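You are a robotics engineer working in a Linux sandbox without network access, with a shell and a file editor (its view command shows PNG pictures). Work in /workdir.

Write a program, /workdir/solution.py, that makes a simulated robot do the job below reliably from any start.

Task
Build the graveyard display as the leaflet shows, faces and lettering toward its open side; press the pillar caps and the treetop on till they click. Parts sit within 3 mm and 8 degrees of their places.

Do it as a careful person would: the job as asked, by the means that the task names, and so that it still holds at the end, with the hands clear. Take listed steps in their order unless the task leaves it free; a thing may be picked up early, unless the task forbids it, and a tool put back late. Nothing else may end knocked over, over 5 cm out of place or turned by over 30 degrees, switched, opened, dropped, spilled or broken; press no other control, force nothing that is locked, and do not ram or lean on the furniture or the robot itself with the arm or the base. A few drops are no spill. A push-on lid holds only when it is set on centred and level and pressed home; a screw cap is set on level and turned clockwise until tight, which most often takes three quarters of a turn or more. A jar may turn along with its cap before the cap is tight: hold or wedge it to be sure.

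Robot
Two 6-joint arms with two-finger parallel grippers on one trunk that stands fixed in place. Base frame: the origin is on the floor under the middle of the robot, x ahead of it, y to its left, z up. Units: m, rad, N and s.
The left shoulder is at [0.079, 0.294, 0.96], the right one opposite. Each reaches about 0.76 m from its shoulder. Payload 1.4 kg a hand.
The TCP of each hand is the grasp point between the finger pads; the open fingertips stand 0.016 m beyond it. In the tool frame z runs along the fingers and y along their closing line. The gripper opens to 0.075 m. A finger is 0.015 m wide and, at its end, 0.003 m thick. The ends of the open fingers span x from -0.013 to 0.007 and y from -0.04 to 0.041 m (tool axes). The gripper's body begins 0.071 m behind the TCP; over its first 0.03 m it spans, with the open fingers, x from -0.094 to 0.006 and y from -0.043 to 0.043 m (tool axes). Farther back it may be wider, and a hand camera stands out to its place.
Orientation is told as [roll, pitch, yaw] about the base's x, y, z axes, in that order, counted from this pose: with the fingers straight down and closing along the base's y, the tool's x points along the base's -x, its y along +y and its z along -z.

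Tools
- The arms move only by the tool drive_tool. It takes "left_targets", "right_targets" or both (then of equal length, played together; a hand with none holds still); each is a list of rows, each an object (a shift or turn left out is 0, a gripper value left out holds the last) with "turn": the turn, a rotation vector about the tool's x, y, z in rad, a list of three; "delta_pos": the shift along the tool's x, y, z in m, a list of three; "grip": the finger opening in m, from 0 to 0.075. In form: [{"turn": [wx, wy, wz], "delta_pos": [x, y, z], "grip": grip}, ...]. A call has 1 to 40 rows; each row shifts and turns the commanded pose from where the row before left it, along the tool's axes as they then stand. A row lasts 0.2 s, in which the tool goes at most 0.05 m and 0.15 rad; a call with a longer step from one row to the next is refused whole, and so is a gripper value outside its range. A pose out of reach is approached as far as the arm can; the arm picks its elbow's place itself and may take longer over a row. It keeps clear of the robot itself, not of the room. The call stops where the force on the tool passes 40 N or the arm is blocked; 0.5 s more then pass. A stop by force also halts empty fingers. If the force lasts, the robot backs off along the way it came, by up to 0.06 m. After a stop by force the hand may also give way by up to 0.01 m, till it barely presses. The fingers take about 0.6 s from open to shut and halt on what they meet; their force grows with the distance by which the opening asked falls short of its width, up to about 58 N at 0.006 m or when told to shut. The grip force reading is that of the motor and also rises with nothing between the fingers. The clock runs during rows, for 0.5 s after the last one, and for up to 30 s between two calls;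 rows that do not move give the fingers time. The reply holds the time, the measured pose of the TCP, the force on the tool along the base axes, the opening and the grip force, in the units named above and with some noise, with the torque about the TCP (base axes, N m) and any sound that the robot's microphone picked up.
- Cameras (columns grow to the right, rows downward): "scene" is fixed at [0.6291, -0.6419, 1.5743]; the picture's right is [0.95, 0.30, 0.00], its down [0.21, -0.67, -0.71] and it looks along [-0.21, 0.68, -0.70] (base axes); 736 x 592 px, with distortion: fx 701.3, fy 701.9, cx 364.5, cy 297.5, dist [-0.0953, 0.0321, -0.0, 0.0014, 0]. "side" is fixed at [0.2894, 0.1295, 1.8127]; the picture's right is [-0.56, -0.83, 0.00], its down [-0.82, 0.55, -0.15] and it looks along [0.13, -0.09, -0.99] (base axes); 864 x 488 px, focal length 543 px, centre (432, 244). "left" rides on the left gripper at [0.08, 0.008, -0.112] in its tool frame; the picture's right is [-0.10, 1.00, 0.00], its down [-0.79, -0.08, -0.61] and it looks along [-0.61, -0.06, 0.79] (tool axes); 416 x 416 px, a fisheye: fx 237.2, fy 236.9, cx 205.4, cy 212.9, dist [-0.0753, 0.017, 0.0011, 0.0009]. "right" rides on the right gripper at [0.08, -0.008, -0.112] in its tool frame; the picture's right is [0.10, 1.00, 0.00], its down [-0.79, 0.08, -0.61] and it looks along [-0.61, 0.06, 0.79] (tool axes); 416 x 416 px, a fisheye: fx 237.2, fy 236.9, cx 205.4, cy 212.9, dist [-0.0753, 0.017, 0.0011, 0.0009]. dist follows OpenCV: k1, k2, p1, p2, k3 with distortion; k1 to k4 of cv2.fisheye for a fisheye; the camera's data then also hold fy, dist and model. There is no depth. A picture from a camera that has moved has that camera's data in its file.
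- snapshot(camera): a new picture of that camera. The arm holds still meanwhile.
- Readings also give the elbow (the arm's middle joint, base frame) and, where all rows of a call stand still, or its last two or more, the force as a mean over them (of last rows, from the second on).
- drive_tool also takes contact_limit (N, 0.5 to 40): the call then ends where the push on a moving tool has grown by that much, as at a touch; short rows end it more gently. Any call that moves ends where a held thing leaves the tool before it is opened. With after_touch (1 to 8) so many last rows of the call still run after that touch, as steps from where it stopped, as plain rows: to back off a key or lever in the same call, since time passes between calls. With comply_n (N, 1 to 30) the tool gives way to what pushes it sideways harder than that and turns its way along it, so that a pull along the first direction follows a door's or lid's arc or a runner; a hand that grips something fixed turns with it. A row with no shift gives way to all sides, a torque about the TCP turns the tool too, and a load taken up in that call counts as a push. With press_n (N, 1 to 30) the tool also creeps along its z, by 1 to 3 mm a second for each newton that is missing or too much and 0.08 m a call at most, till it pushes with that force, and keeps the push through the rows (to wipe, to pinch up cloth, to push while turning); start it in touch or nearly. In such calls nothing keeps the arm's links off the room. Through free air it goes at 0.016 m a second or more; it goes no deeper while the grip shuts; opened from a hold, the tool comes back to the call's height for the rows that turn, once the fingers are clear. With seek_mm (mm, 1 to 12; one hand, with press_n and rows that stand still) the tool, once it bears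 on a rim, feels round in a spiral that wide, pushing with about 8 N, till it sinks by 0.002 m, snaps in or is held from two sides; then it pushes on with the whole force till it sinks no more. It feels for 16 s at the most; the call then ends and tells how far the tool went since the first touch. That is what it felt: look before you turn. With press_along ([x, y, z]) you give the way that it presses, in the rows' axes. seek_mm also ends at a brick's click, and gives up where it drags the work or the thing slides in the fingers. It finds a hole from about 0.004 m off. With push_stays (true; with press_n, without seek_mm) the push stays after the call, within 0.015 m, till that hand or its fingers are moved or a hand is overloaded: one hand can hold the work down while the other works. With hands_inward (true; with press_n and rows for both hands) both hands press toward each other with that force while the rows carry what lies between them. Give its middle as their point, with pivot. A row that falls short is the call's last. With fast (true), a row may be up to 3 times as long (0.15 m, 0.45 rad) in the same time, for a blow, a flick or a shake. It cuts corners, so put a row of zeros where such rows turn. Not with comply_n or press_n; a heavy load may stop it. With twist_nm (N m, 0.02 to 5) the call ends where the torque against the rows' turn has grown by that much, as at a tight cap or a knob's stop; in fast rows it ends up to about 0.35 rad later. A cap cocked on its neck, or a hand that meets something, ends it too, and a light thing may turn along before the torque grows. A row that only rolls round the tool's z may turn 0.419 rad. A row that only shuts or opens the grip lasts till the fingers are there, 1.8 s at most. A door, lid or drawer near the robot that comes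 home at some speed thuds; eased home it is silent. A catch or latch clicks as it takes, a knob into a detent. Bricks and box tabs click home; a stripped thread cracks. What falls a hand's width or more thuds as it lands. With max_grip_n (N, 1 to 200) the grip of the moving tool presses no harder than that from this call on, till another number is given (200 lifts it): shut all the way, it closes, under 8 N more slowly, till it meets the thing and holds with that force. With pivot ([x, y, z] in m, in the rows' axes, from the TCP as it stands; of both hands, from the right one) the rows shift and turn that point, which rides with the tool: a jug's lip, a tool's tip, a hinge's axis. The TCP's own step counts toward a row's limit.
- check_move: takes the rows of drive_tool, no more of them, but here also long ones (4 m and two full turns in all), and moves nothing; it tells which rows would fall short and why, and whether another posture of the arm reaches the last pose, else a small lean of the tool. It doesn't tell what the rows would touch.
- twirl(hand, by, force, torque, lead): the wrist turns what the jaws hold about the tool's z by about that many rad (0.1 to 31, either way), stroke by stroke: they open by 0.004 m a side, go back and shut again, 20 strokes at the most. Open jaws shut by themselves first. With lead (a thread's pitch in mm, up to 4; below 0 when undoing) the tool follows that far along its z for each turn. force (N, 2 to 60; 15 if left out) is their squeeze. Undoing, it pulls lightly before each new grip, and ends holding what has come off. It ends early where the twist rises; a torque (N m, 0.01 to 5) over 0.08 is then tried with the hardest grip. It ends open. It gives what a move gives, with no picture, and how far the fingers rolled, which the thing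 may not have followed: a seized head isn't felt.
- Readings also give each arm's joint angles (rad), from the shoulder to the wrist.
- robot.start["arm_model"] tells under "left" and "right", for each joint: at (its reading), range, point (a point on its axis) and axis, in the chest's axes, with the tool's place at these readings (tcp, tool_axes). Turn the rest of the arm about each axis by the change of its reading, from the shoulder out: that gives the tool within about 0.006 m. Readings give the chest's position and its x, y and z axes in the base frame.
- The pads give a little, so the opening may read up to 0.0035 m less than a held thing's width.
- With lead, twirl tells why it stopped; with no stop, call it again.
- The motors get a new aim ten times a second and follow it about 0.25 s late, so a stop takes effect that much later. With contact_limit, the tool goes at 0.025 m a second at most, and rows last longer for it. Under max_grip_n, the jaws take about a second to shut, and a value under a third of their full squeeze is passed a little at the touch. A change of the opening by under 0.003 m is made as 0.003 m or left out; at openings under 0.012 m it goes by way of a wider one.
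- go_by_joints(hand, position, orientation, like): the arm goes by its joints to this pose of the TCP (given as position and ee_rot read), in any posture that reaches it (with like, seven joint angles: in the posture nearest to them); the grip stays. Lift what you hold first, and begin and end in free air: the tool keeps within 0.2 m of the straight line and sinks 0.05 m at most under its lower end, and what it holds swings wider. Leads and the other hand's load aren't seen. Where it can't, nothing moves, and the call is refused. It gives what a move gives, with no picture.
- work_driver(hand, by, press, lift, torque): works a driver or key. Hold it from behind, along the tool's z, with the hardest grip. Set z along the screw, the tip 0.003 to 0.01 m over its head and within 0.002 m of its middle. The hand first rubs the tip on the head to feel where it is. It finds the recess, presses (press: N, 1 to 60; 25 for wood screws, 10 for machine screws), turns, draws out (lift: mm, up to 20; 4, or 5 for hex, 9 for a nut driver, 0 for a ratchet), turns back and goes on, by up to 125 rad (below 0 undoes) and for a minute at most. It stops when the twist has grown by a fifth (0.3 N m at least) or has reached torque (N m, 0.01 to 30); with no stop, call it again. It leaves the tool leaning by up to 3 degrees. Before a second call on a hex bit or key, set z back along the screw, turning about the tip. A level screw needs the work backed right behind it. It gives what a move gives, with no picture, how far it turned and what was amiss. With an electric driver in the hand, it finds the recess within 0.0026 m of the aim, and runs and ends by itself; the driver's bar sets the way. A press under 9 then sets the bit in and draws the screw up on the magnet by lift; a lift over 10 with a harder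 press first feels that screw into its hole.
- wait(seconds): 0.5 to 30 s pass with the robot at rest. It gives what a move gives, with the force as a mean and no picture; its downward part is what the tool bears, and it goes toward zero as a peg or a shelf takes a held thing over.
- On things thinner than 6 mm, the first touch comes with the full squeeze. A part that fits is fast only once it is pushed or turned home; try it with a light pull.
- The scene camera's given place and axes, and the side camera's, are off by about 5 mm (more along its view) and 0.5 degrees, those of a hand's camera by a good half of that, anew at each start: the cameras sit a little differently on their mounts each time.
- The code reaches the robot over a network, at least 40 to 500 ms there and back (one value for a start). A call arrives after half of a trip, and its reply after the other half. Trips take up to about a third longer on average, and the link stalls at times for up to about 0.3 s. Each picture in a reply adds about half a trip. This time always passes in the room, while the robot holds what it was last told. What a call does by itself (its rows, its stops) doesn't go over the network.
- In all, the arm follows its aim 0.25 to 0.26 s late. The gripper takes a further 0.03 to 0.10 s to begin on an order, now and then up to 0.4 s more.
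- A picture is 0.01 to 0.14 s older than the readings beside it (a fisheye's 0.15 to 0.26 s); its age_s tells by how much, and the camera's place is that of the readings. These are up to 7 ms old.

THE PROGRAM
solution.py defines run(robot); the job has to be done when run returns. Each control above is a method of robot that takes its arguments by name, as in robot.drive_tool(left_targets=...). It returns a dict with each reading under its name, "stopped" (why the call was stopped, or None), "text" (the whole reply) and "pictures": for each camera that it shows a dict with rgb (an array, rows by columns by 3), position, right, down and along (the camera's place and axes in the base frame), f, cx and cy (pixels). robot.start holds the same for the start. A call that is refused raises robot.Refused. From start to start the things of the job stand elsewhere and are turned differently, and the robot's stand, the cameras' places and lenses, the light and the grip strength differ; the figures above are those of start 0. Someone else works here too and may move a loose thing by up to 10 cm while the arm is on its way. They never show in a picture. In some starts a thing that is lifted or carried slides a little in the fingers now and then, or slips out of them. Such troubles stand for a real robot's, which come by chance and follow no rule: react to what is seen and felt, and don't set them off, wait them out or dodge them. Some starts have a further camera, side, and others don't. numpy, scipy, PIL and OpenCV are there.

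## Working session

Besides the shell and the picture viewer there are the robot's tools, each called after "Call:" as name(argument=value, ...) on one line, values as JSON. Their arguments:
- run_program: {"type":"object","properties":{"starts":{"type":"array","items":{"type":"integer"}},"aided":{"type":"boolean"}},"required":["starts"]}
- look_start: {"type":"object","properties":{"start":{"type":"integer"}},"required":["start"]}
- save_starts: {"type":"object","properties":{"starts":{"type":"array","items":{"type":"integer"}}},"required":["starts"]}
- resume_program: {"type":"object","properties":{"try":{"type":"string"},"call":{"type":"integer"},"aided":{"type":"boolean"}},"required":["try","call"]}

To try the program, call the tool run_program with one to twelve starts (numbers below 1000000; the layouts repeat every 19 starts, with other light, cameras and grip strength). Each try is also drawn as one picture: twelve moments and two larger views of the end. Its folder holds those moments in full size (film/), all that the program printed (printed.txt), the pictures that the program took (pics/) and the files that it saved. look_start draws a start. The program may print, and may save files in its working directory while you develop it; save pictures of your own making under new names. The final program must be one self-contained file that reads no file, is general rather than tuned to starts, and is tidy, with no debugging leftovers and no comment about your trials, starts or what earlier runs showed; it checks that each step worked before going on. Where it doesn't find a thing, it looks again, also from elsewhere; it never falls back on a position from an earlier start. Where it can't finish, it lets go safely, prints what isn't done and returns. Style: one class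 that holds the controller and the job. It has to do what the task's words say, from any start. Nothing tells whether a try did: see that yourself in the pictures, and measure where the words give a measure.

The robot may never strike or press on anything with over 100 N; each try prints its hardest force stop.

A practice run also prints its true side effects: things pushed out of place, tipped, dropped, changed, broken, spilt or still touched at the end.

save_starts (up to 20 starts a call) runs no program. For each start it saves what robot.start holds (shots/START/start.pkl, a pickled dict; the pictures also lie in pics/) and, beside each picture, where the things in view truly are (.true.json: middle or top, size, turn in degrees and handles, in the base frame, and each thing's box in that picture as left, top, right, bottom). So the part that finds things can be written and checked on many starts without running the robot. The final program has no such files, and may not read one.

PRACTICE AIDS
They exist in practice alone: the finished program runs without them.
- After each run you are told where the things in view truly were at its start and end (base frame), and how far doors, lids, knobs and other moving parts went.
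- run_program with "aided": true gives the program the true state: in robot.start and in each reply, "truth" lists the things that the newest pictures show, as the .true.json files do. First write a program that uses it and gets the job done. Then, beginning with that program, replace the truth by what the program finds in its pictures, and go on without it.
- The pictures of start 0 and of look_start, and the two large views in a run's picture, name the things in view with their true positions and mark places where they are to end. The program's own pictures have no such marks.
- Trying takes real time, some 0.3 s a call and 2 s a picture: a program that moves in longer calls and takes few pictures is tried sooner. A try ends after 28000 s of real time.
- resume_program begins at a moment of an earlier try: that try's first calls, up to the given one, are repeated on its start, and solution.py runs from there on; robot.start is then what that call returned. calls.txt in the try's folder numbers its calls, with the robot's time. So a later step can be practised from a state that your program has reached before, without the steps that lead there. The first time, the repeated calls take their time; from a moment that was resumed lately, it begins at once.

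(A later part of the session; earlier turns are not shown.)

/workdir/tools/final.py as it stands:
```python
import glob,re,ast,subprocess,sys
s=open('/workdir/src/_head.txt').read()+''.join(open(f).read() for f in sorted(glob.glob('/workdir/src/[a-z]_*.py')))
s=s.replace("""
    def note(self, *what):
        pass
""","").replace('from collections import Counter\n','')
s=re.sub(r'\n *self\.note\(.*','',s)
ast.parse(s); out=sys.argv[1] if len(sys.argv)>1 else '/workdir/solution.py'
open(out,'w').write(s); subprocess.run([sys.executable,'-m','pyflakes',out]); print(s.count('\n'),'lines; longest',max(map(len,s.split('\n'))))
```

```bash
cd /workdir && sed -n 1080,1560p tmp/final.py
```

```text
def make_obstacle(shape, place, margin=0.0):
    solids = moved(shape.solids, place)
    lows, highs = (np.array([pick(part.corners, 0) for part in solids]) for pick in (np.min, np.max))
    return Record(solids=solids, lows=lows, highs=highs, margin=margin)


def clearance(middles, radii, obstacles, horizon=0.02):
    """For each row of balls, the least room between them and the obstacles, up to a horizon."""
    room = np.full(middles.shape[1], horizon)
    low, high = (middles - radii).min(2), (middles + radii).max(2)
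    for obstacle in obstacles:
        reach = horizon + obstacle.margin
        start, end = obstacle.lows.min(0)[:, None] - reach, obstacle.highs.max(0)[:, None] + reach
        rows = np.flatnonzero(np.all((high > start) & (low < end), 0))
        if not len(rows):
            continue
        near = middles[:, rows]
        row, ball = np.nonzero(np.all((near + radii > start[..., None]) & (near - radii < end[..., None]), 0))
        points = near[:, row, ball]
        gaps = np.full(len(row), reach)
        for part, start, end in zip(obstacle.solids, obstacle.lows, obstacle.highs):
            boxed = np.maximum(start[:, None] - points, points - end[:, None]).max(0) - radii[ball]
            close = np.flatnonzero(boxed < gaps)
            outside = (part.normals @ points[:, close] - part.offsets[:, None]).max(0) - radii[ball[close]]
            gaps[close] = np.minimum(gaps[close], np.maximum(outside, boxed[close]))
        np.minimum.at(room, rows[row], gaps - obstacle.margin)
    return room


# ---------------------------------------------------------------- grasps

PAD_SPOTS = np.array([(-0.5, 0, 10.5), (-2, 0, 4), (0.3, 0, 13.5)]) * MM
PAD_EDGE = np.array([4.5, 0, 11]) * MM
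OPENING = 9 * MM
WIDE = 75 * MM
STAND_OFF = 45 * MM
HOVER = 26 * MM
FINGERTIPS = np.array([0.75, 0, 15.5]) * MM
FORK = np.array([0, -1.5, 20.5]) * MM
FORK_PRESSES = np.array([pose(FORK, hand_turn(yaw * DEG, 15 * DEG)) @ pose(-FINGERTIPS) for yaw in (0, 180, 50, 230, 117, 297)])
FENCE_HOLDS = np.array([pose((x, 0, 0.039), hand_turn(yaw * DEG, tilt * DEG)) @ pose(-PAD_SPOTS[0])
                        for x, yaw, tilt in product((-0.03, 0, 0.03), (0, 180), (0, 20, 40))])
PAST_TWIGS = [((0, 0, z), closing + 180 * (tilt > 0), tilt, 17)
              for z, closing, tilt in product((4, 6), range(-6, 10, 3), (-57, -54, -51, -48, -34, -31, 70, 73, 76, 79))]
FENCE_LEANS = (0, -8, 8, -14, 14, -19, 19, -23, 23, -26, 26, -30, 30)
SLOT_LEAN = 15 * DEG
SOFT_PINCH = 2.2 * MM
HARD_SQUEEZE = 42
IN_PLANE = np.array([True, False, True, False, True, False])
OVERHANG = 16.5 * MM
RAKE = 50 * MM


def pad_spots(kind):
    """Where on the pads a kind may be held. The pads' very ends would squeeze a rod out."""
    return PAD_SPOTS[:{"fence": 1, "trunk": 2}.get(kind.name, 3)]


def room_round(kind, tools, gaps, back):
    """The room that the fingers, opened so wide and drawn back so far, have beside the thing that they pinch."""
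    room, own = np.zeros(len(tools)), [make_obstacle(kind.bulk, np.eye(4))]
    for gap in np.unique(gaps):
        balls, alike = hand_balls((-1, 1), gap, True), np.flatnonzero(gaps == gap)
        for rows in np.array_split(alike, 1 + len(alike) // 300):
            room[rows] = clearance(carried(tools[rows] @ pose(-Z * back), balls), balls[:, 3], own, 0.002)
    return room


def make_grasps(kind, families):
    """A table of pinches by family and variant. Any variant of a family leaves the thing held alike.

    A family gives the hold and poses askew to it from which the thing settles into it, the width, and the spot on the pads."""
    tools, widths, spots = (np.array(column) for column in zip(*families))
    kept = room_round(kind, tools[:, 0], widths, 0) > -1.6 * MM
    tools, widths, spots = tools[kept], widths[kept], spots[kept]
    skews = np.linalg.norm(np.cross(tools[:, :, :3, 1], tools[:, :1, :3, 1]), axis=-1)
    openings = widths[:, None] + OPENING + np.round(12 * skews) * 2 * MM
    middles = tools[:, 0, :3, 3] + (tools[:, 0, :3, :3] @ spots[..., None])[..., 0]
    costs = (spots[:, 2:] > 12 * MM) + skews / (8 * DEG) + (skews / 0.36) ** 6 + (8 + 60 * skews) * np.abs(middles[:, :1])
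    costs += 250 * np.abs(middles[:, 1:2]) * (kind.name != "plinth")
    if kind.name == "fence":
        hidden_post = np.abs(tools[:, :1, 0] @ CAMERA_MOUNTS[1][:, 3]) < 0.095
        costs += np.where(widths[:, None] < 10 * MM, 1.2 * hidden_post, np.where(skews < 0.01, 0, np.inf))
    for column, back in product(range(tools.shape[1]), (0, 0.012, 0.026)):
        rows = np.flatnonzero(np.isfinite(costs[:, 0] + costs[:, column]))
        room = room_round(kind, tools[rows, column], openings[rows, column], back)
        costs[rows, column] += np.where(room > 0.3 * MM, 2 - room / MM, np.inf)
    kept = np.isfinite(costs[:, 0])
    columns = np.tile(np.arange(tools.shape[1]), kind.turns)
    spins = np.repeat([pose(rotation=rot_z(2 * np.pi * k / kind.turns)) for k in range(kind.turns)], tools.shape[1], 0)
    return Record(tools=spins @ tools[kept][:, columns], held=spins @ tools[kept, :1], openings=openings[kept][:, columns],
                  costs=costs[kept][:, columns], widths=widths[kept], spots=spots[kept], leaning=columns > 0, spins=spins)


def edge_pinches():
    """Holds for a fence that lies flat: across its height, with the lowest corner of the fingertips just over the ground."""
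    for x, bearing, tilt in product((-0.04, -0.02, 0, 0.02, 0.04), (0, 180), range(-10, 51, 10)):
        attitude = rot_x(90 * DEG) @ hand_turn(bearing * DEG, tilt * DEG)
        corner = max(np.array([(6.3, 0, 15.5), (-4.8, 0, 15.5), (-10.9, 0, 9.3)]) * MM, key=attitude[1].dot)
        yield (x, 0, 0.022), attitude, 44 * MM, corner - attitude[1] * 1.2 * MM


def grasp_table(kind):
    """The usual ways to pinch a kind."""
    if not kind.grasps:
        leans, pinches = FENCE_LEANS if kind.name == "fence" else (0,), PAST_TWIGS * (kind.name == "treetop")
        for middle, yaw, width in kind.pinches:
            yaws = np.arange(12, 372, 15) if yaw is None else np.arange(yaw, yaw + 360, 90 if kind.turns == 4 else 180)
            pinches += product([middle], yaws[yaws - yaws[0] < 360 / kind.turns], range(-180, 180, 10), [width])
        holds = [(np.multiply(middle, MM), hand_turn((closing - 90) * DEG, tilt * DEG), width * MM, spot)
                 for (middle, closing, tilt, width), spot in product(pinches, pad_spots(kind))]
        holds += edge_pinches() if kind.name == "fence" else []
        kind.grasps = make_grasps(kind, [([pose(middle, rot_x(lean * DEG) @ attitude) @ pose(-spot) for lean in leans], width, spot)
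                                         for middle, attitude, width, spot in holds])
    return kind.grasps


def ledges(holder):
    """Poses of a fence that lies on a block with its top edge standing out over a side, in the block's frame."""
    size = holder.solids[0].corners.max(0)
    for side in range(4):
        ahead, across = (size[1], size[0]) if side % 2 == 0 else (size[0], size[1])
        for along in (-0.03, 0, 0.03) if across > 0.06 else (0,):
            yield pose(rotation=rot_z(side * 90 * DEG)) @ pose((along, 0.044 - OVERHANG - ahead, size[2] + 2 * MM), rot_x(90 * DEG))


def settled_lines(kind, yaw, lines):
    """For fingers that close askew along these lines of a thing's frame: the lines along which they end up holding it."""
    bearings = np.arctan2(lines[:, 1], lines[:, 0])
    if yaw is not None:
        bearings -= wrap(bearings - yaw * DEG, np.pi / 2 if kind.turns == 4 else np.pi)
    return np.c_[np.cos(bearings), np.sin(bearings), np.zeros(len(lines))]


def with_hold(grasps, hold, width, spot):
    """The table with a hand's present hold as its first family."""
    tools, row = grasps.spins @ hold, np.zeros(len(grasps.spins))
    first = dict(tools=tools, held=tools, openings=row + width + OPENING, costs=row, widths=width, spots=spot)
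    return Record(leaning=grasps.leaning, **{name: np.concatenate([[value], getattr(grasps, name)]) for name, value in first.items()})


def make_move(arm, grasps, family, variant):
    return Record(arm=arm, width=grasps.widths[family], spot=grasps.spots[family],
                  grasp=grasps.tools[family, variant], held=grasps.held[family, variant],
                  opening=grasps.openings[family, variant], leaning=grasps.leaning[variant])


def approaches(tools, rise):
    """The tool poses, and poses on the ways to them along the fingers and from above."""
    return np.array([tools] + [way for k in (0.4, 1) for way in (tools @ pose(-Z * k * STAND_OFF), pose(Z * k * rise) @ tools)])


def resting(shape, rotation, x, y, floor=TABLE):
    """The pose of a shape that is turned so and lies on a floor with its middle over x, y."""
    middle = rotation @ shape.middle
    return pose((x - middle[0], y - middle[1], floor - (shape.corners @ rotation[2]).min()), rotation)


# ---------------------------------------------------------------- the controller and the job

class Builder:
    """Builds the graveyard display. One filter estimates the arms' flaws and the places of all things."""

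    def __init__(self, robot):
        self.robot = robot
        self.covariance = np.zeros((0, 0))
        self.frames = []
        self.seated = {}
        self.reserved = []
        self.mirages = []
        self.balks = []
        self.clicks = self.drags = 0
        self.busy = None
        self.surveyed = self.doubtful = False
        self.audited = set()
        self.chance = np.random.default_rng(0)
        self.arms = [self.add_arm("left", 1), self.add_arm("right", -1)]
        self.things = [self.add_thing(KINDS[name]) for name in ("rack", "stand", "leaflet", "plinth")]
        self.rack, self.stand, self.leaflet, self.plinth = self.things
        self.parts = [self.add_thing(seat.kind) for seat in SEATS]
        self.things += self.parts
        self.read(robot.start)

    # ------------------------------------------------------------ estimation

    def add_state(self, covariance):
        first = len(self.covariance)
        self.covariance = block_diag(self.covariance, covariance)
        return slice(first, len(self.covariance))

    def add_frame(self, parent, place, spreads):
        frame = Record(slot=self.add_state(np.diag(np.square(spreads))), parent=parent, place=place)
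        self.frames.append(frame)
        return frame

    def add_arm(self, name, side):
        start = self.robot.start
        angles = np.array(start[name + "_joint angles"])[JOINT_READINGS]
        arm = Record(slot=self.add_state(np.diag(FLAW_SPREADS ** 2)), name=name, side=side, flaws=FLAW_MEANS.copy(),
                     angles=angles, way=np.zeros(6), bias=np.zeros(3), held=None, pinch=None, parked=False,
                     lags=LAG_MEANS.copy(), doubt=np.diag(np.r_[np.zeros(6), LAG_SPREADS] ** 2), surprise=0,
                     lens=make_lens(start["pictures"][name]), table=None)
        self.rebase(arm, angles, 3)
        arm.root = self.add_frame(None, nudged(arm_root(side), np.array([0, 0, 0, 0, -0.011, 0])),
                                  [1 * MM, 1 * MM, 3 * MM, 0.007, 0.007, 0.001])
        arm.camera = self.add_frame(arm, CAMERA_MOUNTS[side], [3.5 * MM, 3.5 * MM, 4.5 * MM, 0.005, 0.005, 0.005])
        return arm

    def add_thing(self, kind):
        thing = self.add_frame(None, np.eye(4), np.zeros(6))
        thing.kind, thing.shape, thing.lost, thing.faced, thing.fast = kind, kind.shape, True, False, False
        thing.failures, thing.setbacks, thing.searches, thing.signs = 0, 0, 0, np.zeros(len(FACE_SPINS))
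        return thing

    def locate(self, frame):
        """The pose of a frame (of an arm: its tool) in the room, and how it depends on the filter's state."""
        if frame is None:
            return np.eye(4), np.zeros((6, len(self.covariance)))
        if hasattr(frame, "angles"):
            table = flaw_table(frame.side, frame.angles, frame.way)
            joints = arm_frames(frame.side, frame.angles + table @ frame.flaws)
            parent, local, own = frame.root, joints[6], arm_jacobian(frame.side, joints) @ table
        else:
            parent, local, own = frame.parent, frame.place, np.eye(6)
        base, jacobian = self.locate(parent)
        place = base @ local
        jacobian = lever(place[:3, 3] - base[:3, 3]) @ jacobian
        jacobian[:, frame.slot] = both(base[:3, :3]) @ own
        return place, jacobian

    def where(self, frame):
        return self.locate(frame)[0]

    def relate(self, origin, frame):
        """Like locate, but as seen from another frame."""
        base, base_jacobian = self.locate(origin)
        place, jacobian = self.locate(frame)
        return (inverse(base) @ place,
                both(base[:3, :3].T) @ (jacobian - lever(place[:3, 3] - base[:3, 3]) @ base_jacobian))

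    def attach(self, thing, parent):
        thing.place, jacobian = self.relate(parent, thing)
        thing.parent = parent
        self.covariance[thing.slot] = jacobian @ self.covariance
        self.covariance[:, thing.slot] = self.covariance @ jacobian.T

    def loosen(self, thing, spreads, about=None):
        """Allow that a thing has moved by so much (mm and degrees), turning about a point in its parent's frame."""
        back = lever(np.zeros(3) if about is None else thing.place[:3, 3] - about)
        spreads = np.multiply(spreads, UNITS) * (RACK_PLAY if thing.parent is self.rack else 1)
        self.covariance[thing.slot, thing.slot] += back @ np.diag(spreads ** 2) @ back.T

    def reset(self, thing, parent, place, spreads, about=None):
        thing.parent, thing.place, thing.lost = parent, place, False
        self.covariance[thing.slot] = self.covariance[:, thing.slot] = 0
        self.loosen(thing, spreads, about)

    def fuse(self, sightings):
        """Take in sightings: each gives evidence on the pose of a frame as seen from its origin."""
        information = block_diag(*[s.information for s in sightings])
        total = np.zeros(len(self.covariance))
        for _ in range(3):
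            relations = [self.relate(s.origin, s.frame) for s in sightings]
            jacobian = np.vstack([r[1] for r in relations])
            pull = np.concatenate([s.pull + s.information @ difference(s.place, r[0])
                                   for s, r in zip(sightings, relations)])
            shared = self.covariance @ jacobian.T
            gain = shared @ np.linalg.inv(np.eye(len(pull)) + information @ jacobian @ shared)
            step = gain @ (pull + information @ jacobian @ total) - total
            total += step
            for arm in self.arms:
                arm.flaws += step[arm.slot]
            for frame in self.frames:
                frame.place = nudged(frame.place, step[frame.slot])
            if np.abs(step).max() < 0.003:
                break
        self.covariance -= gain @ information @ shared.T
        self.covariance = (self.covariance + self.covariance.T) / 2

    # ------------------------------------------------------------ readings and motion

    def read(self, reply):
        self.clicks += "snap" in reply.get("text", "")
        for arm in self.arms:
            name = arm.name + "_"
            angles = np.array(reply[name + "joint angles"])[JOINT_READINGS]
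            arm.position = np.array(reply[name + "position"]) - arm_root(arm.side)[:3, 3]
            frames = arm_frames(arm.side, angles)
            slope = arm_jacobian(arm.side, frames)[:3]
            angles = angles + slope.T @ np.linalg.solve(slope @ slope.T + 0.01 * np.eye(3),
                                                        arm.position - arm.bias - frames[6, :3, 3])
            change = angles - arm.angles
            if np.abs(change).max() > 0.003 or norm(slope @ change) > 0.4 * MM:
                arm.way = np.clip(arm.way + change / JOINT_PLAY * (np.abs(change) > 0.001), -1, 1)
                arm.angles = angles
                self.wander(arm, np.exp(-norm(change) / 0.6))
            arm.gap = reply[name + "finger_gap"]
            arm.squeeze = reply[name + "grip_force"]
            arm.force = np.array(reply.get(name + "mean force") or reply[name + "ft_force"])

    def wander(self, arm, kept):
        own = slice(arm.slot.start, arm.slot.start + 6)
        arm.flaws[:6] *= kept
        self.covariance[own] *= kept
        self.covariance[:, own] *= kept
        self.covariance[own, own] += np.diag((1 - kept * kept) * FLAW_SPREADS[:6] ** 2)

    def readings_for(self, arm, tool):
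        """The joint readings at which the tool truly has this pose, coming from where it is."""
        q = solve_arm(arm.side, inverse(arm.root.place) @ tool)[0]
        way = np.clip(arm.way + (q - self.posture(arm)) / 0.002, -1, 1)
        return q - flaw_table(arm.side, q - arm.flaws[6:12], way) @ arm.flaws

    @staticmethod
    def rebase(arm, command, doubt):
        """Take it that the robot holds this command, give or take so many times its usual noise."""
        arm.command, arm.aim = command, arm_frames(arm.side, command)[6]
        back = lever(-arm.aim[:3, 3])
        arm.doubt[:6] = arm.doubt[:, :6] = 0
        arm.doubt[:6, :6] = doubt ** 2 * back @ AIM_NOISE @ back.T

    def send(self, arm, commands, grip=None, **options):
        """Drive through commanded joint angles, one row each, setting the fingers halfway. Rows count to four decimals only."""
        rows, aim = [], arm.aim
        for q in commands:
            step = inverse(aim) @ arm_frames(arm.side, q)[6]
            shift, spin = step[:3, 3].round(4), turn_vector(step[:3, :3]).round(4)
            rows.append({"delta_pos": shift.tolist(), "turn": spin.tolist()})
            aim = aim @ pose(shift, turn(spin))
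        if grip is not None:
            rows[len(rows) // 2]["grip"] = float(grip)
        reply = self.robot.drive_tool(**{arm.name + "_targets": rows}, **options)
        arm.command, arm.aim = commands[-1], aim
        self.read(reply)
        reply["cut short"] = bool(reply["stopped"]) or "out of reach" in reply["text"]
        if reply["cut short"]:
            self.rebase(arm, arm.angles + arm.way * JOINT_LAG * (not reply["stopped"]), 12)
        if arm.held and "left the tool" in reply["text"]:
            self.read(self.robot.wait(seconds=1))
            if arm.gap < 1.2 * MM:
                self.drop(arm)
        return reply

    def drop(self, arm):
        thing, arm.held = arm.held, None
        self.attach(thing, None)
        self.lose(thing)
        raise RuntimeError(f"the {thing.kind.name} has slipped out of the fingers")

    def follow(self, arm, path, rest=0, free=True, **options):
        """Move along joint readings, one row each, leading each joint by its friction."""
        commands, way, reached = [], np.zeros(6), [arm.angles]
        for i, q in enumerate(path):
            ahead = path[min(i + 2, len(path) - 1)] - reached[-1]
            way = np.where(np.abs(ahead) > 0.0015, np.sign(ahead), way)
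            reached.append(np.where(way * (q - reached[-1]) > 0, q, reached[-1]))
            commands.append(q + lag_table(arm.side, q, way) @ arm.lags)
        commands = self.paced(arm, commands) + commands[-1:] * rest
        for first in range(0, len(commands), 40):
            if self.send(arm, commands[first:first + 40], **options)["cut short"]:
                return
        if free and len(path) + rest > 3:
            self.learn_lags(arm, way, way * (reached[-1] - reached[-8:][0]) > 0.004)

    def learn_lags(self, arm, way, sliding):
        """From where a free move ends, correct the joints' lags and the pose that the robot is taken to aim at."""
        frames = arm_frames(arm.side, arm.angles)
        slope, table = arm_jacobian(arm.side, frames), lag_table(arm.side, arm.angles, way)
        effect = np.hstack([-lever(frames[6, :3, 3]), slope @ table])
        error = difference(arm.aim, frames[6]) - slope @ table @ arm.lags
        noise = slope @ np.diag((np.where(sliding, 0.15, 0.7) * JOINT_LAG + 0.001) ** 2) @ slope.T + AIM_NOISE
        surprise = error @ np.linalg.solve(effect @ arm.doubt @ effect.T + noise, error)
        if min(surprise, arm.surprise) > 20:
            self.rebase(arm, arm.command, 12)
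        spread = effect @ arm.doubt @ effect.T + noise
        gain = arm.doubt @ effect.T @ np.linalg.inv(spread) * min(1.0, 12 / (error @ np.linalg.solve(spread, error)))
        step = gain @ error
        arm.aim, arm.lags = pose(step[:3], turn(step[3:6])) @ arm.aim, arm.lags + step[6:]
        arm.command, arm.surprise = solve_arm(arm.side, arm.aim)[0], surprise
        arm.doubt -= gain @ effect @ arm.doubt
        arm.doubt[:6, :6] += 0.002 * AIM_NOISE

    @staticmethod
    def paced(arm, commands):
        """The commands, with others put in where a step is too long for a row."""
        out = [arm.command]
        for q in commands:
            start = out[-1]
            for count in range(1, 99):
                between = np.linspace(start, q, count + 1)
                poses = [arm_frames(arm.side, b)[6] for b in between]
                steps = np.array([difference(a, b) for a, b in zip(poses, poses[1:])])
                if np.linalg.norm(steps[:, :3], axis=1).max() < 0.045 and np.linalg.norm(steps[:, 3:], axis=1).max() < 0.14:
                    break
            out += list(between[1:])
        return out[1:]

    def glide(self, arm, tool, rows=4, rest=0, **options):
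        """Move the tool to a pose in a straight line, easing in."""
        start = self.where(arm)
        step = difference(tool, start)
        shares = np.sin(np.linspace(0, np.pi / 2, rows + 1)[1:])
        self.follow(arm, [self.readings_for(arm, nudged(start, k * step)) for k in shares], rest, **options)

    def land(self, arm, tool, point, lift, rest=1):
        """Come down on a pose from a little off it, turning about a point on the way.

        Every joint then moves enough, to the very end, for its friction to act alike each time."""
        goal = solve_arm(arm.side, inverse(arm.root.place) @ tool)[0]
        axes = joint_axes(arm.side, arm.root.place @ arm_frames(arm.side, goal))[3:]
        ways = np.array([[shifted(turned_about(tool, point, share * 1.8 * DEG * np.dot(signs, axes)), share * lift)
                          for signs in product((-1, 1), repeat=3)] for share in (1, 1 / 3)])
        postures, strain = self.strain(arm, ways)
        late = 3 * (postures[1] - goal)
        moving = np.minimum(np.minimum(np.abs(late), (postures[0] - goal) * np.sign(late)) / JOINT_LAG, 3)
        if self.where(arm)[2, 3] < tool[2, 3] + 3 * MM:
            self.glide(arm, shifted(self.where(arm), 0.7 * lift), 2, free=False)
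        self.glide(arm, ways[0, np.argmax(moving.min(1) + moving[:, 1:4].min(1) - 0.3 * np.minimum(strain[0], 50))], 3, free=False)
        self.glide(arm, tool, 8, rest, free=False)

    def press(self, arm, angles, force, point):
        """Command what makes the joints' springs push with this force at a point of the tool."""
        frames = arm.root.place @ arm_frames(arm.side, self.posture(arm))
        torques = (lever(point - frames[6, :3, 3]) @ arm_jacobian(arm.side, frames))[:3].T @ force
        goal = angles + torques / JOINT_STIFFNESS
        return self.send(arm, self.paced(arm, np.linspace(arm.command, goal, 4)[1:]) + [goal] * 2)

    def set_grip(self, arm, gap, **options):
        return self.send(arm, [arm.command], grip=gap, **options)

    # ------------------------------------------------------------ seeing

    def snapshot(self, arm):
        picture = self.robot.snapshot(camera=arm.name)["pictures"][arm.name]
        tool = inverse(arm_root(arm.side)) @ given_pose(picture) @ inverse(CAMERA_MOUNTS[arm.side])
        arm.angles, arm.bias = solve_arm(arm.side, tool)[0], arm.position - tool[:3, 3]
        view = self.blank_view(arm, self.where(arm.camera), arm.gap - 0.5 * MM * bool(arm.held))
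        view.image = picture["rgb"].astype(np.float32)
        if arm.table is None:
            arm.table = table_tone(view.image, view.usable)
        view.table, view.traits = arm.table, traits_of(view.image, arm.table)
        view.bare = likeness(view.traits, 0).astype(np.float32)
        return view

    @staticmethod
    def blank_view(arm, camera, gap):
        lens, tool = arm.lens, inverse(arm.camera.place)
        palm = draw(lens, [Record(shape=PALM, place=tool)], (0, 0, lens.width, lens.height), False)[1][0]
        return Record(arm=arm, lens=lens, pose=camera, hand=Record(shape=hand_shape(arm.side, gap), place=tool, prior=None),
                      usable=lens.usable & (cv2.dilate((palm > 0).astype(np.uint8), np.ones((15, 15))) == 0))

    def scene(self, view, without=()):
        """The hand and all known bodies, in the camera's frame."""
        bodies = [(thing.shape, self.where(thing)) for thing in self.things if not thing.lost and thing not in without]
        bodies += [(BEAM, np.eye(4))] + ([(OPEN_TABLE, np.eye(4))] if self.rack.lost else [(BENCH, self.where(self.rack))])
        return [view.hand] + [Record(shape=shape, place=inverse(view.pose) @ place) for shape, place in bodies]

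    def study_hand(self, view):
        """Find how the camera sits on the hand from the fingers in its picture."""
        arm, place = view.arm, view.hand.place
        hand = Record(shape=view.hand.shape, place=place, prior=(place, np.diag(np.array([0.004] * 3 + [0.005] * 3) ** -2)),
                      roughness=lambda _: np.diag(np.array([0.5 * MM] * 3 + [0.003] * 3) ** 2))
        match(view, [hand], (40, 150, 390, 370), [5, 5, 4, 3, 2, 2, 1, 1, 0, 0, 0])
        self.fuse([sighting(arm.camera, arm, **vars(hand.evidence))])
        view.hand.place = inverse(arm.camera.place)

    def fit(self, view, thing):
        """Fit one thing's model to a view, starting from what the filter expects."""
        arm, lens = view.arm, view.lens
        expected, spread = self.foresee(arm.camera, thing)
        values, vectors = np.linalg.eigh(spread)
        steps, place = (vectors * np.sqrt(values)).T, expected
        doubt = max(np.abs(to_pixels(lens, apply(nudged(place, step), thing.shape.frame))
                           - to_pixels(lens, apply(place, thing.shape.frame))).mean() for step in steps)
        if doubt > 3.5 and not (thing is arm.held and thing.kind.name == "fence"):
            steps = steps @ (both(view.pose[:3, :3]) @ lever(place[:3, :3] @ thing.shape.middle)).T
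            place = inverse(view.pose) @ climb([view], thing.kind.dots, (view.pose @ place)[None], steps, self.chance, 90)[0]
            doubt = 2 + 0.05 * doubt
        box = pixel_box(lens, apply(place, thing.shape.frame), 8 + 4 * doubt)
        if box is None:
            return None
```

```bash
cd /workdir && sed -n 1560,2010p tmp/final.py
```

```text
            return None
        riders = [other for other in self.things if other.parent is thing and not other.lost]
        body = Record(shape=model(thing.shape.solids + [part for other in riders for part in moved(other.shape.solids, other.place)]),
                      place=place, prior=(expected, np.linalg.inv(2 * spread)), roughness=lambda place: model_spread(thing, place))
        copy = match(view, [body] + self.backdrop(view, box, [thing] + riders), box,
                     [level for level in (6, 4, 4, 3, 2, 2, 1.5) if level < 2.5 * doubt] + [1, 0.5, 0, 0])
        mine = (copy.spread.get(1, 0) > 0.3) & view.usable[box[1]:box[3], box[0]:box[2]]
        if mine.sum() < 30:
            return None
        found = sighting(arm.camera, thing, **vars(body.evidence))
        gain, covered, _ = support([view], thing.kind.dots, (view.pose @ body.place)[None])[:, 0]
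        found.copy, found.backing = copy, 1.0 if thing is arm.held else gain / (covered + 1)
        found.misfit = float(np.mean(np.log1p(copy.misfit[mine] / 6)))
        found.surprise = self.surprise(found)
        return found

    def backdrop(self, view, box, without):
        """The hand, and as one body all other known things that reach into a box of the view."""
        solids = []
        for thing in self.things:
            if thing not in without and not thing.lost:
                seen = inverse(view.pose) @ self.where(thing)
                if pixel_box(view.lens, apply(seen, thing.shape.frame), 0, box):
                    solids += moved(thing.shape.solids, seen)
        return [view.hand] + ([Record(shape=model(solids), place=np.eye(4), prior=None)] if solids else [])

    def foresee(self, camera, thing):
        """The pose in which a camera should see a thing, and its spread."""
        expected, jacobian = self.relate(camera, thing)
        return expected, jacobian @ self.covariance @ jacobian.T + np.diag(np.array([0.3 * MM] * 3 + [0.003] * 3) ** 2)

    def surprise(self, found):
        """By how many spreads a sighting is off what the filter expects."""
        expected, spread = self.foresee(found.origin, found.frame)
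        step = difference(found.place, expected)
        return float(np.sqrt(step @ np.linalg.solve(spread, step)))

    def unsettle(self, arm, found):
        """Put what is surprising in a sighting down to a passing flaw of the arm, so that it leaves no lasting mark."""
        wandering = arm.slot.start + np.arange(6)
        for times in (1, 2, 4, 8, 16, 32):
            if self.surprise(found) > 4.5:
                self.covariance[wandering, wandering] += (times * FLAW_SPREADS[:6]) ** 2

    def track(self, view, thing, slack, about=None):
        """Update a thing's pose from a view, allowing for a move by the slack if need be. Tells whether it is there."""
        view.pose = self.where(view.arm.camera)
        expect(view, self.scene(view, [thing] if thing in self.parts and thing.parent is None else self.parts + [thing]))
        found, known = self.fit(view, thing), self.covariance.copy()
        amiss = found and (found.misfit > 0.8 or found.surprise > 4.5 or found.backing < -0.1)
        if amiss or found and thing in self.parts and found.backing < 0.25 * thing.kind.vivid:
            first = found
            self.loosen(thing, slack, about)
            found = self.fit(view, thing)
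            if not amiss and not (found and found.backing > first.backing + 0.15):
                found, self.covariance = first, known.copy()
        if found and found.surprise > 5.5 and np.any(slack):
            self.loosen(thing, np.multiply(slack, found.surprise / 2), about)
            found = self.fit(view, thing)
        riders = sum(other.parent is thing for other in self.parts)
        if not found or found.backing < -0.1 or found.misfit > (0.9 if found.surprise < 5.5 else 0.3 + 0.01 * riders):
            self.covariance = known
            return False
        self.unsettle(view.arm, found)
        self.fuse([found])
        view.pose = self.where(view.arm.camera)
        return True

    def in_sight(self, view, thing):
        """How many pixels of a thing the view should show, as last expected."""
        return 0 if thing.lost else support([view], thing.kind.dots, self.where(thing)[None])[1, 0]

    def in_plain_sight(self, view, thing):
        """Whether the view should show a fair part of a thing, not hidden by other parts."""
        expect(view, self.scene(view, [thing]))
        shown = self.in_sight(view, thing)
        expect(view, self.scene(view, self.parts))
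        return shown > max(150, 0.6 * self.in_sight(view, thing))

    def screened(self, view, thing, share=0.4):
        """Whether other things leave less than a share of what the hand leaves to be seen of a thing."""
        expect(view, [view.hand])
        unhindered = self.in_sight(view, thing)
        expect(view, self.scene(view, [thing]))
        return self.in_sight(view, thing) < share * unhindered

    def notice_gaps(self, view):
        """Count loose parts as lost, and the display as in doubt, if the view shows the bare ground in their places."""
        expect(view, self.scene(view, self.parts))
        for thing in self.parts:
            if not thing.lost and not thing.fast and thing.parent not in self.arms:
                gain, covered, _ = support([view], thing.kind.dots, self.where(thing)[None])[:, 0]
                if gain < -0.62 * covered - 15 and self.in_plain_sight(view, thing):
                    if thing in self.seated.values():
                        self.doubtful = True
                    else:
                        self.lose(thing)

    def lose(self, thing):
        thing.lost, thing.faced, thing.fast, thing.searches, thing.signs = True, False, False, 0, np.zeros(len(FACE_SPINS))
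        self.unseat(thing)

    def unseat(self, thing):
        self.seated = {name: other for name, other in self.seated.items() if other is not thing}

    # ------------------------------------------------------------ finding things

    def survey(self):
        """Find the bench and everything on it, and learn the arms' flaws on the way."""
        for arm in self.arms:
            self.park(arm)
        views, need = [], None
        for arm in self.arms:
            views.append(self.overview(arm))
            self.find_leaflet(views)
            cells = self.ground(0.02)
            need = np.ones(len(cells))[:, None] * np.ones(len(SIDES)) if need is None else need
            views += islice(self.views_of(cells, need, [arm]), 7)
            self.find_leaflet(views)
            self.park(arm)
        for latest in (views, views[len(views) // 2:]):
            for thing, share in self.discover(latest, False):
                if thing.parent is None and share < 0.6:
                    self.lose(thing)
        if any(thing.lost for thing in self.parts):
            self.discover(views, True)
        self.surveyed = True

    def overview(self, arm):
        """A view from high up in which the plinth and the bench are recognised."""
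        for number, (bearing, tilt) in enumerate(((-40, 25), (-25, 35), (-55, 25), (-35, 10))):
            place = arm_root(arm.side)[:3, 3] + rot_z(arm.side * bearing * DEG) @ (0.32, 0, 0.02)
            self.travel(arm, pose(place, hand_turn(arm.side * (bearing + 15) * DEG, tilt * DEG)), WIDE, 3)
            view = self.snapshot(arm)
            if number == 0:
                self.study_hand(view)
            if self.watch_plinth(view) and (not self.rack.lost or self.find_bench(view)):
                return self.observe(view, False)
        raise RuntimeError("the plinth and the bench are not in sight")

    def overlooks_plinth(self, view):
        """Whether a view should show enough of the plinth to track it."""
        expect(view, self.scene(view, self.parts + [self.plinth]))
        return self.in_sight(view, self.plinth) > 1500 and view.pose[2, 3] > TABLE + LOW_VIEW

    def watch_plinth(self, view):
        """Track the plinth in a view or, if that is from high enough, look for it anew. Tells whether the view shows it."""
        if not self.plinth.lost:
            if not self.overlooks_plinth(view):
                return False
            self.loosen(self.plinth, (0.1, 0.1, 0, 0, 0, 0.05))
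            if self.track(view, self.plinth, (5, 5, 0, 0, 0, 3)):
                return True
        if view.pose[2, 3] < TABLE + HIGH_VIEW:
            return False
        dots, heading, self.plinth.lost = self.plinth.kind.dots, yaw_of(self.where(self.plinth)), True
        expect(view, self.scene(view, self.parts))
        grid = np.array([pose((x, y, TABLE)) for x in np.arange(0.24, 0.84, 0.03) for y in np.arange(-0.45, 0.5, 0.03)])
        starts = best_of([view], dots, grid, 1) @ FACE_SPINS[:18:6]
        place = best_of([view], dots, climb([view], dots, starts, sliding(25, 15), self.chance, 30), 1)
        starts = place @ FACE_SPINS[::18]
        if self.surveyed and self.plinth.searches < 3:
            starts = starts[[abs(wrap(yaw_of(start) - heading, 2 * np.pi)) <= np.pi / 4 for start in starts]]
        place = best_of([view], dots, climb([view], dots, starts, tumbling(4, 2), self.chance, 40), 1)[0]
        gain, covered, _ = support([view], dots, place[None])[:, 0]
        if gain < 0.35 * covered or covered < 2500:
            return False
        self.reset(self.plinth, None, pose((*place[:2, 3], TABLE), rot_z(yaw_of(place))), (25, 25, 0, 0, 0, 4))
        self.plinth.lost = not self.track(view, self.plinth, (5, 5, 0, 0, 0, 3))
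        self.plinth.searches *= self.plinth.lost
        return not self.plinth.lost

    def find_bench(self, view):
        """Find the table with its rack and stand, on which the plinth lies."""
        expect(view, self.scene(view))
        view.explained[:] = 0.5
        middle = self.where(self.plinth)[:3, 3]
        grid = np.array([pose(middle, rot_z(yaw * DEG)) @ pose((-x, -y, 0)) for yaw in range(-170, 0, 10)
                         for x in np.arange(0, 0.45, 0.03) for y in np.arange(-0.16, 0.06, 0.03)])
        places = climb([view], LANDMARKS, best_of([view], LANDMARKS, grid, 6), sliding(15, 4), self.chance, 24)
        place = best_of([view], LANDMARKS, places, 1)
        gain, covered, _ = support([view], LANDMARKS, place)[:, 0]
        if gain < 0.1 * covered:
            return False
        self.reset(self.rack, None, place[0], (5, 5, 0, 0, 0, 1.5))
        self.reset(self.stand, None, place[0] @ STAND_ON_BENCH, (6, 6, 0, 0, 0, 2))
        return True

    def find_leaflet(self, views):
        self.recall(views, [self.leaflet])
        starts = self.where(self.rack) @ np.array([pose((x, 0.095, 0)) for x in (0.14, 0.22)])
        places = climb(views, LEAFLET_FOOT, starts, sliding(20, 2), self.chance, 20, 10)
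        self.reset(self.leaflet, None, best_of(views, LEAFLET_FOOT, places, 1)[0], (3, 3, 0, 0, 0, 1))

    def recall(self, views, without=()):
        """Bring earlier views up to date with what is known now."""
        for view in views:
            view.pose = self.where(self.rack) @ view.from_rack
            expect(view, self.scene(view, without))

    def observe(self, view, with_plinth=True):
        """Learn from a view what it tells of the known things."""
        if with_plinth:
            self.watch_plinth(view)
        for holder in (self.rack, self.stand):
            if not self.surveyed:
                self.adopt([view], self.seat_guesses([slot for slot in SLOTS if getattr(self, slot.base) is holder]))
            expect(view, self.scene(view, self.parts + [holder]))
            if self.in_sight(view, holder) > 1000:
                self.track(view, holder, (0, 0, 0, 0, 0, 0))
        self.notice_gaps(view)
        view.from_rack = self.relate(self.rack, view.arm.camera)[0]
        return view

    def ground(self, spacing):
        """A grid of points just above the table, the plinth, the rack and the stand."""
        grid = np.stack(np.meshgrid(np.arange(-0.122, 0.56, spacing), np.arange(-0.245, 0.245, spacing), [0], indexing="ij"), -1)
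        points = apply(self.where(self.rack), grid.reshape(-1, 3))
        for holder in (self.plinth, self.rack, self.stand):
            body, local = holder.shape.solids[0].corners, apply(inverse(self.where(holder)), points)
            points[np.all(np.abs(local[:, :2]) < body.max(0)[:2], 1) & (not holder.lost), 2] = TABLE + body[:, 2].max()
        return points + Z * GROUND_RISE

    def views_of(self, points, need, arms, near=0.22):
        """Yield views, each from where a camera sees most of the points from the sides that are still needed."""
        while True:
            options = [self.vantage(arm, points, need, near) for arm in arms]
            best = max(options, key=lambda option: option.worth * (1 if option.arm.parked else 1.3))
            if best.worth <= 0:
                return
            arm = best.arm
            need *= (1 - 0.85 * best.sights) * (1 - 0.4 * best.sights.max(1, keepdims=True))
            self.park(self.other(arm))
            self.travel(arm, best.tool, None if arm.held else WIDE, 3)
            yield self.observe(self.snapshot(arm))

    def vantage(self, arm, points, need, near):
        """The best of many random poses for an arm's camera."""
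        count, chance = 1500, self.chance
        aims = points[chance.choice(len(points), count, p=need.sum(1) / need.sum())]
        bearings = np.arctan2(*(aims - arm.root.place[:3, 3]).T[1::-1]) + chance.normal(0, 0.9, count)
        angles = np.c_[bearings, -chance.uniform(-0.3, 0.9, count), chance.normal(0, 0.25, count)]
        tools = np.tile(np.eye(4), (count, 1, 1))
        tools[:, :3, :3] = Rotation.from_euler("ZYX", angles).as_matrix() @ DOWNWARD
        rays = np.c_[chance.uniform(-0.5, 0.5, count), chance.uniform(-0.6, -0.1, count), np.ones(count)]
        rays *= (near * chance.uniform(0.7, 1.4, count) / np.linalg.norm(rays, axis=1))[:, None]
        tools[:, :3, 3] = aims - np.einsum("nij,nj->ni", tools[:, :3, :3], apply(arm.camera.place, rays))
        postures, strain = self.strain(arm, tools)
        lowest = TABLE + (0.095 if any(thing.lost for thing in self.things) else 0.04) + 0.05 * bool(arm.held)
        kept = np.flatnonzero((strain < 1.2) & (tools[:, 2, 3] > lowest))[:150]
        if len(kept):
            kept = kept[self.room_for(arm, postures[kept], WIDE, self.obstacles([arm.held]), False, horizon=0.03) > 0.022]
        if not len(kept):
            return Record(arm=arm, worth=0)
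        blank, heights = self.blank_view(arm, np.eye(4), WIDE), self.heights([arm.held])
        blank.nearness = np.where(blank.usable, draw(arm.lens, [blank.hand], (0, 0, arm.lens.width, arm.lens.height), False)[0][0], 1e3).ravel()
        best = Record(arm=arm, worth=0)
        for tool in tools[kept]:
            camera = tool @ arm.camera.place
            _, distances, clear = glimpse(blank, apply(inverse(camera), points).T)
            ways = (camera[:3, 3] - points) / distances[:, None]
            marks = points[:, None] + ways[:, None] * np.minimum(SIGHT_STEPS, distances[:, None])[..., None]
            clear &= np.all(heights[height_cells(marks)] < marks[..., 2], 1)
            sights = np.maximum(ways @ SIDES.T, 0) ** 3 * (clear * np.minimum(near / distances, 1) ** 2)[:, None]
            if np.sum(sights * need) > best.worth:
                best = Record(arm=arm, worth=np.sum(sights * need), tool=tool, sights=sights)
        return best

    def heights(self, without):
        """A map of how high the known things stand."""
        heights = np.zeros((HEIGHT_CELLS, HEIGHT_CELLS))
        for thing in self.things:
            if not thing.lost and thing not in without:
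                points = apply(self.where(thing), thing.kind.points)
                np.maximum.at(heights, height_cells(points), points[:, 2])
        return heights

    def odd_sites(self, views, thorough):
        """Points of the ground over which the views show something that is not known: the middles of such spots, or all."""
        ground, totals = self.ground(0.003), 0
        points = np.vstack([ground, ground + Z * 0.025]) if thorough else ground
        for view in views:
            panels = [Record(shape=thing.kind.bulk, place=inverse(view.pose) @ self.where(thing))
                      for thing in self.parts if thing.kind.name == "fence" and not thing.lost]
            barred = maximum_filter(draw(view.lens, panels, (0, 0, view.lens.width, view.lens.height), False)[1][0], 5).ravel()
            pixels, distances, clear = glimpse(view, apply(inverse(view.pose), points).T)
            vague = (barred[pixels] > 0) | (view.explained[pixels] == 0.75)
            weights = clear / np.maximum(distances, 0.2) ** 3
            totals = totals + weights * np.where(vague, [[0], [0.15]], [1 - view.explained[pixels], np.ones(len(points))])
        odd = (totals[0] > (0.6 if thorough else 0.8) * (totals[1] + 3)).reshape(1 + thorough, GROUND_COLUMNS, -1).any(0)
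        odd = blurred(odd.astype(np.float32), 2.0)
        if not thorough:
            return thinned(ground[((odd == maximum_filter(odd, 5)) & (odd > 0.45)).ravel()], 0.008) - Z * GROUND_RISE
        ground, odd = ground.reshape(*odd.shape, 3)[::2, ::2].reshape(-1, 3), maximum_filter(odd, 5)[::2, ::2].ravel()
        return ground[[k for k in np.argsort(-odd)[:250] if odd[k] > 0.4]] - Z * GROUND_RISE

    def missing(self, kind):
        return [thing for thing in self.parts if thing.kind is kind and thing.lost]

    def seat_guesses(self, seats):
        """Guesses that lost parts stand in those of the seats that are free."""
        guesses = []
        for seat in seats:
            base, kind = getattr(self, seat.base), seat.kind
            if self.missing(kind) and not base.lost and not self.occupant(seat) and all(name in self.seated for name in seat.on):
                spins = FACE_SPINS[::3] if kind.name in ("doll", "treetop") else FACE_SPINS[:1]
                guesses += [Record(kind=kind, place=self.seat_pose(seat) @ spin, weight=1.15, base=base,
                                   spreads=(0.4, 0.4, 1, 1.5, 1.5, 8 if len(spins) > 1 else 1)) for spin in spins]
        return guesses

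    def occupant(self, seat):
        """The part that stands in or just over a seat, if any."""
        middle = apply(self.where(getattr(self, seat.base)), seat.place[:3, 3])
        for thing in self.parts:
            place = self.where(thing)
            if (thing.kind is seat.kind and not thing.lost and thing.parent not in self.arms
                    and norm((place[:3, 3] - middle) * [1, 1, 0.4]) < 0.008 and lean_of(place) < 30 * DEG):
                return thing
        return None

    def site_guesses(self, views, kind, sites, ups):
        """Guesses that a part of this kind rests at one of the sites with one of these sides up (None for any)."""
        guesses, wanted = [], 4 + 3 * len(self.missing(kind))
        holders = self.obstacles([thing for thing in self.parts if thing not in self.seated.values()])
        paper = [make_obstacle(self.leaflet.shape, self.where(self.leaflet), 0.012 if kind.name == "ghost" else -0.005)]
        for up in ups:
            upright = up is kind.rests[0]
            if up is None:
                turns = Rotation.random(150, random_state=self.chance).as_matrix()
            else:
                turns = [rot_z(yaw * DEG) @ turn(least_turn(up, Z)) for yaw in np.arange(0, 360 / (kind.turns if upright else 1), 22.5)]
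            places = np.array([pose(site) for site in sites])[:, None] @ np.array([resting(kind.shape, r, 0, 0, 0) for r in turns])
            gains, covered, _ = support(views, kind.dots, places.reshape(-1, 4, 4)).reshape(3, len(sites), -1)
            scores = np.maximum(gains, 0) ** 2 / (covered + 1)
            chosen = [k for k in np.argsort(-scores.max(1))[:wanted] if scores[k].max() > 0]
            if chosen:
                size = max(4, 0.2 * kind.shape.radius / MM)
                starts = places[chosen, scores[chosen].argmax(1)]
                ends = (climb(views, kind.dots, starts, tumbling(size, 14), self.chance, 40, 14) if up is None
                        else climb(views, kind.dots, starts, sliding(size, 12), self.chance))
                spreads = (3, 3, 3, 10, 10, 10) if up is None else (2, 2, 0.1, 0.1, 0.1, 6) if upright else (2, 2, 1, 6, 6, 6)
                ends = ends[(clearance(carried(ends, kind.shape.middle[None]), np.zeros(1), holders) > -2 * MM)
                            & (clearance(carried(ends, kind.points), np.zeros(len(kind.points)), paper) > 0)]
                guesses += [Record(kind=kind, place=place, weight=0.7 if up is None else 1 if up is kind.usual else 0.8, base=None,
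                                   spreads=spreads) for place in ends]
        return guesses

    def discover(self, views, thorough, any_way=False):
        """Give the lost parts the poses that account best for what the known scene leaves unexplained.

        A quick search thinks only of parts that rest as they usually do."""
        self.recall(views)
        if not self.surveyed:
            self.adopt(views, self.seat_guesses(SLOTS))
        sites, guesses = self.odd_sites(views, thorough), self.seat_guesses(SEATS + SLOTS * self.surveyed)
        for kind in KINDS.values():
            if self.missing(kind) and len(sites):
                guesses += self.site_guesses(views, kind, sites, kind.rests + [None] * any_way if thorough else [kind.usual])
        found = self.adopt(views, guesses)
        if found and thorough and any(thing.lost for thing in self.parts):
            found += self.discover(views, thorough, any_way)
        return found

    def adopt(self, views, guesses):
        """Accept the guesses that hold up, the best first. Gives the parts found, and how plainly each shows."""
        accepted = []
        for guess in guesses:
            guess.rated, guess.score = -1, np.inf
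        while guesses:
            guess = guesses.pop(int(np.argmax([guess.score for guess in guesses])))
            kind, middle = guess.kind, apply(guess.place, guess.kind.shape.middle)
            if not self.missing(kind) or sum(other is kind and norm(middle - point) < 0.008 for other, point in self.mirages) > 1:
                continue
            if guess.rated < len(accepted):
                tables = [support([view], kind.dots, JITTERS @ guess.place) for view in views]
                guess.totals = sum(table[:, table[0].argmax()] for table in tables)
                guess.rated, guess.score = len(accepted), guess.weight * guess.totals[0]
                gain, covered, alike = guess.totals
                stocked = guess.base in (self.rack, self.stand) and not self.surveyed
                needed = 150 - min(covered, 130) if stocked else kind.vivid * max(120, 0.2 * covered)
                guesses += [guess] * bool(gain > needed and alike > 0.45 * covered)
                continue
            if guess.base is None:
                guess.place = best_turned(views, kind, guess.place, self.chance)
            thing = min(self.missing(kind), key=lambda thing: norm(self.where(thing)[:3, 3] - middle))
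            self.reset(thing, guess.base, inverse(self.where(guess.base)) @ guess.place, guess.spreads)
            thing.faced = not kind.face
            accepted.append((thing, guess.totals[0] / guess.totals[1] / kind.vivid))
            for view in views:
                expect(view, [Record(shape=kind.shape, place=inverse(view.pose) @ guess.place)], False)
                self.read_face(view, thing)
        return accepted

    def search(self, thing):
        """Look for a lost thing: first near where it was, then, and after failures with it, all over the bench."""
        thing.searches += 1
        cells, effort = self.ground(0.02), min(thing.searches + thing.failures // 3, 4)
        distances = np.linalg.norm(cells[:, :2] - self.where(thing)[:2, 3], axis=1)
        need = np.exp(-0.5 * (distances / (0.06 * effort ** 1.5)) ** 2)[:, None] * np.ones(len(SIDES)) + 1e-4
        views = []
        for view in islice(self.views_of(cells, need, self.arms), 1 + 2 * effort):
            views.append(view)
            if not thing.lost:
                break
        if not self.plinth.lost:
            self.discover(views, True, thing.searches > 1)

    def read_face(self, view, thing):
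        """Gather what a view tells of where a thing's face is."""
        thing.signs += np.max([face_evidence(view, thing.kind, shifted(self.where(thing), Z * rise) @ FACE_SPINS)
                               for rise in (-2 * MM, 0, 2 * MM)], 0)

    @staticmethod
    def face_spins(thing):
        """The numbers of the spins at which a thing's face may be, given its outline."""
        return np.arange(0, len(FACE_SPINS), 1 if thing.kind.name == "ghost" else len(FACE_SPINS) // 2)

    def faces_elsewhere(self, thing):
        """Whether the views speak plainly for a thing's face being well away from where its model has it."""
        options = self.face_spins(thing)
        near = np.abs(wrap(options, len(FACE_SPINS))) <= 2
        return thing.signs[options[~near]].max() > max(thing.signs[options[near]].max(), 0) + 0.3

    def inspect(self, thing):
        """Look at a thing from several sides, turning its model's face to where it most likely is, until that is plain."""
        middle, options = apply(self.where(thing), thing.shape.middle), self.face_spins(thing)
        need = 0.4 + np.maximum(-SIDES @ self.where(thing)[:3, 1], 0)[None]
        for view in islice(self.views_of((middle + Z * 0.02)[None], need, self.arms, 0.17), 4):
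            if self.screened(view, thing):
                continue
            before = self.where(thing)
            self.find_again(view, thing, (6, 6, 0.3, 0.5, 0.5, 10))
            if len(options) > 2:
                thing.signs = np.roll(thing.signs, -round(yaw_of(inverse(before) @ self.where(thing)) / (5 * DEG)))
            expect(view, self.scene(view))
            self.read_face(view, thing)
            best = options[blurred(np.tile(thing.signs, 3)[None], 1.0)[0, len(FACE_SPINS) + options].argmax()]
            thing.place, thing.signs = thing.place @ FACE_SPINS[best], np.roll(thing.signs, -best)
            rivals = thing.signs[options[np.abs(wrap(options, len(FACE_SPINS))) > 9]]
            if thing.signs[0] > rivals.max() + 0.35 and (len(options) == 2 or thing.signs[0] > 0.3):
                self.loosen(thing, (0.3, 0.3, 0, 0, 0, 6))
                thing.faced = self.track(view, thing, (2, 2, 0.3, 0.5, 0.5, 10))
                return

    def find_again(self, view, thing, slack):
        """Track a thing that the view must show, unless something is in the way."""
        if thing.lost or not (self.screened(view, thing) or self.track(view, thing, slack)):
            self.mirages.append((thing.kind, apply(self.where(thing), thing.shape.middle)))
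            self.lose(thing)
            raise RuntimeError(f"the {thing.kind.name} is not where it was")
```

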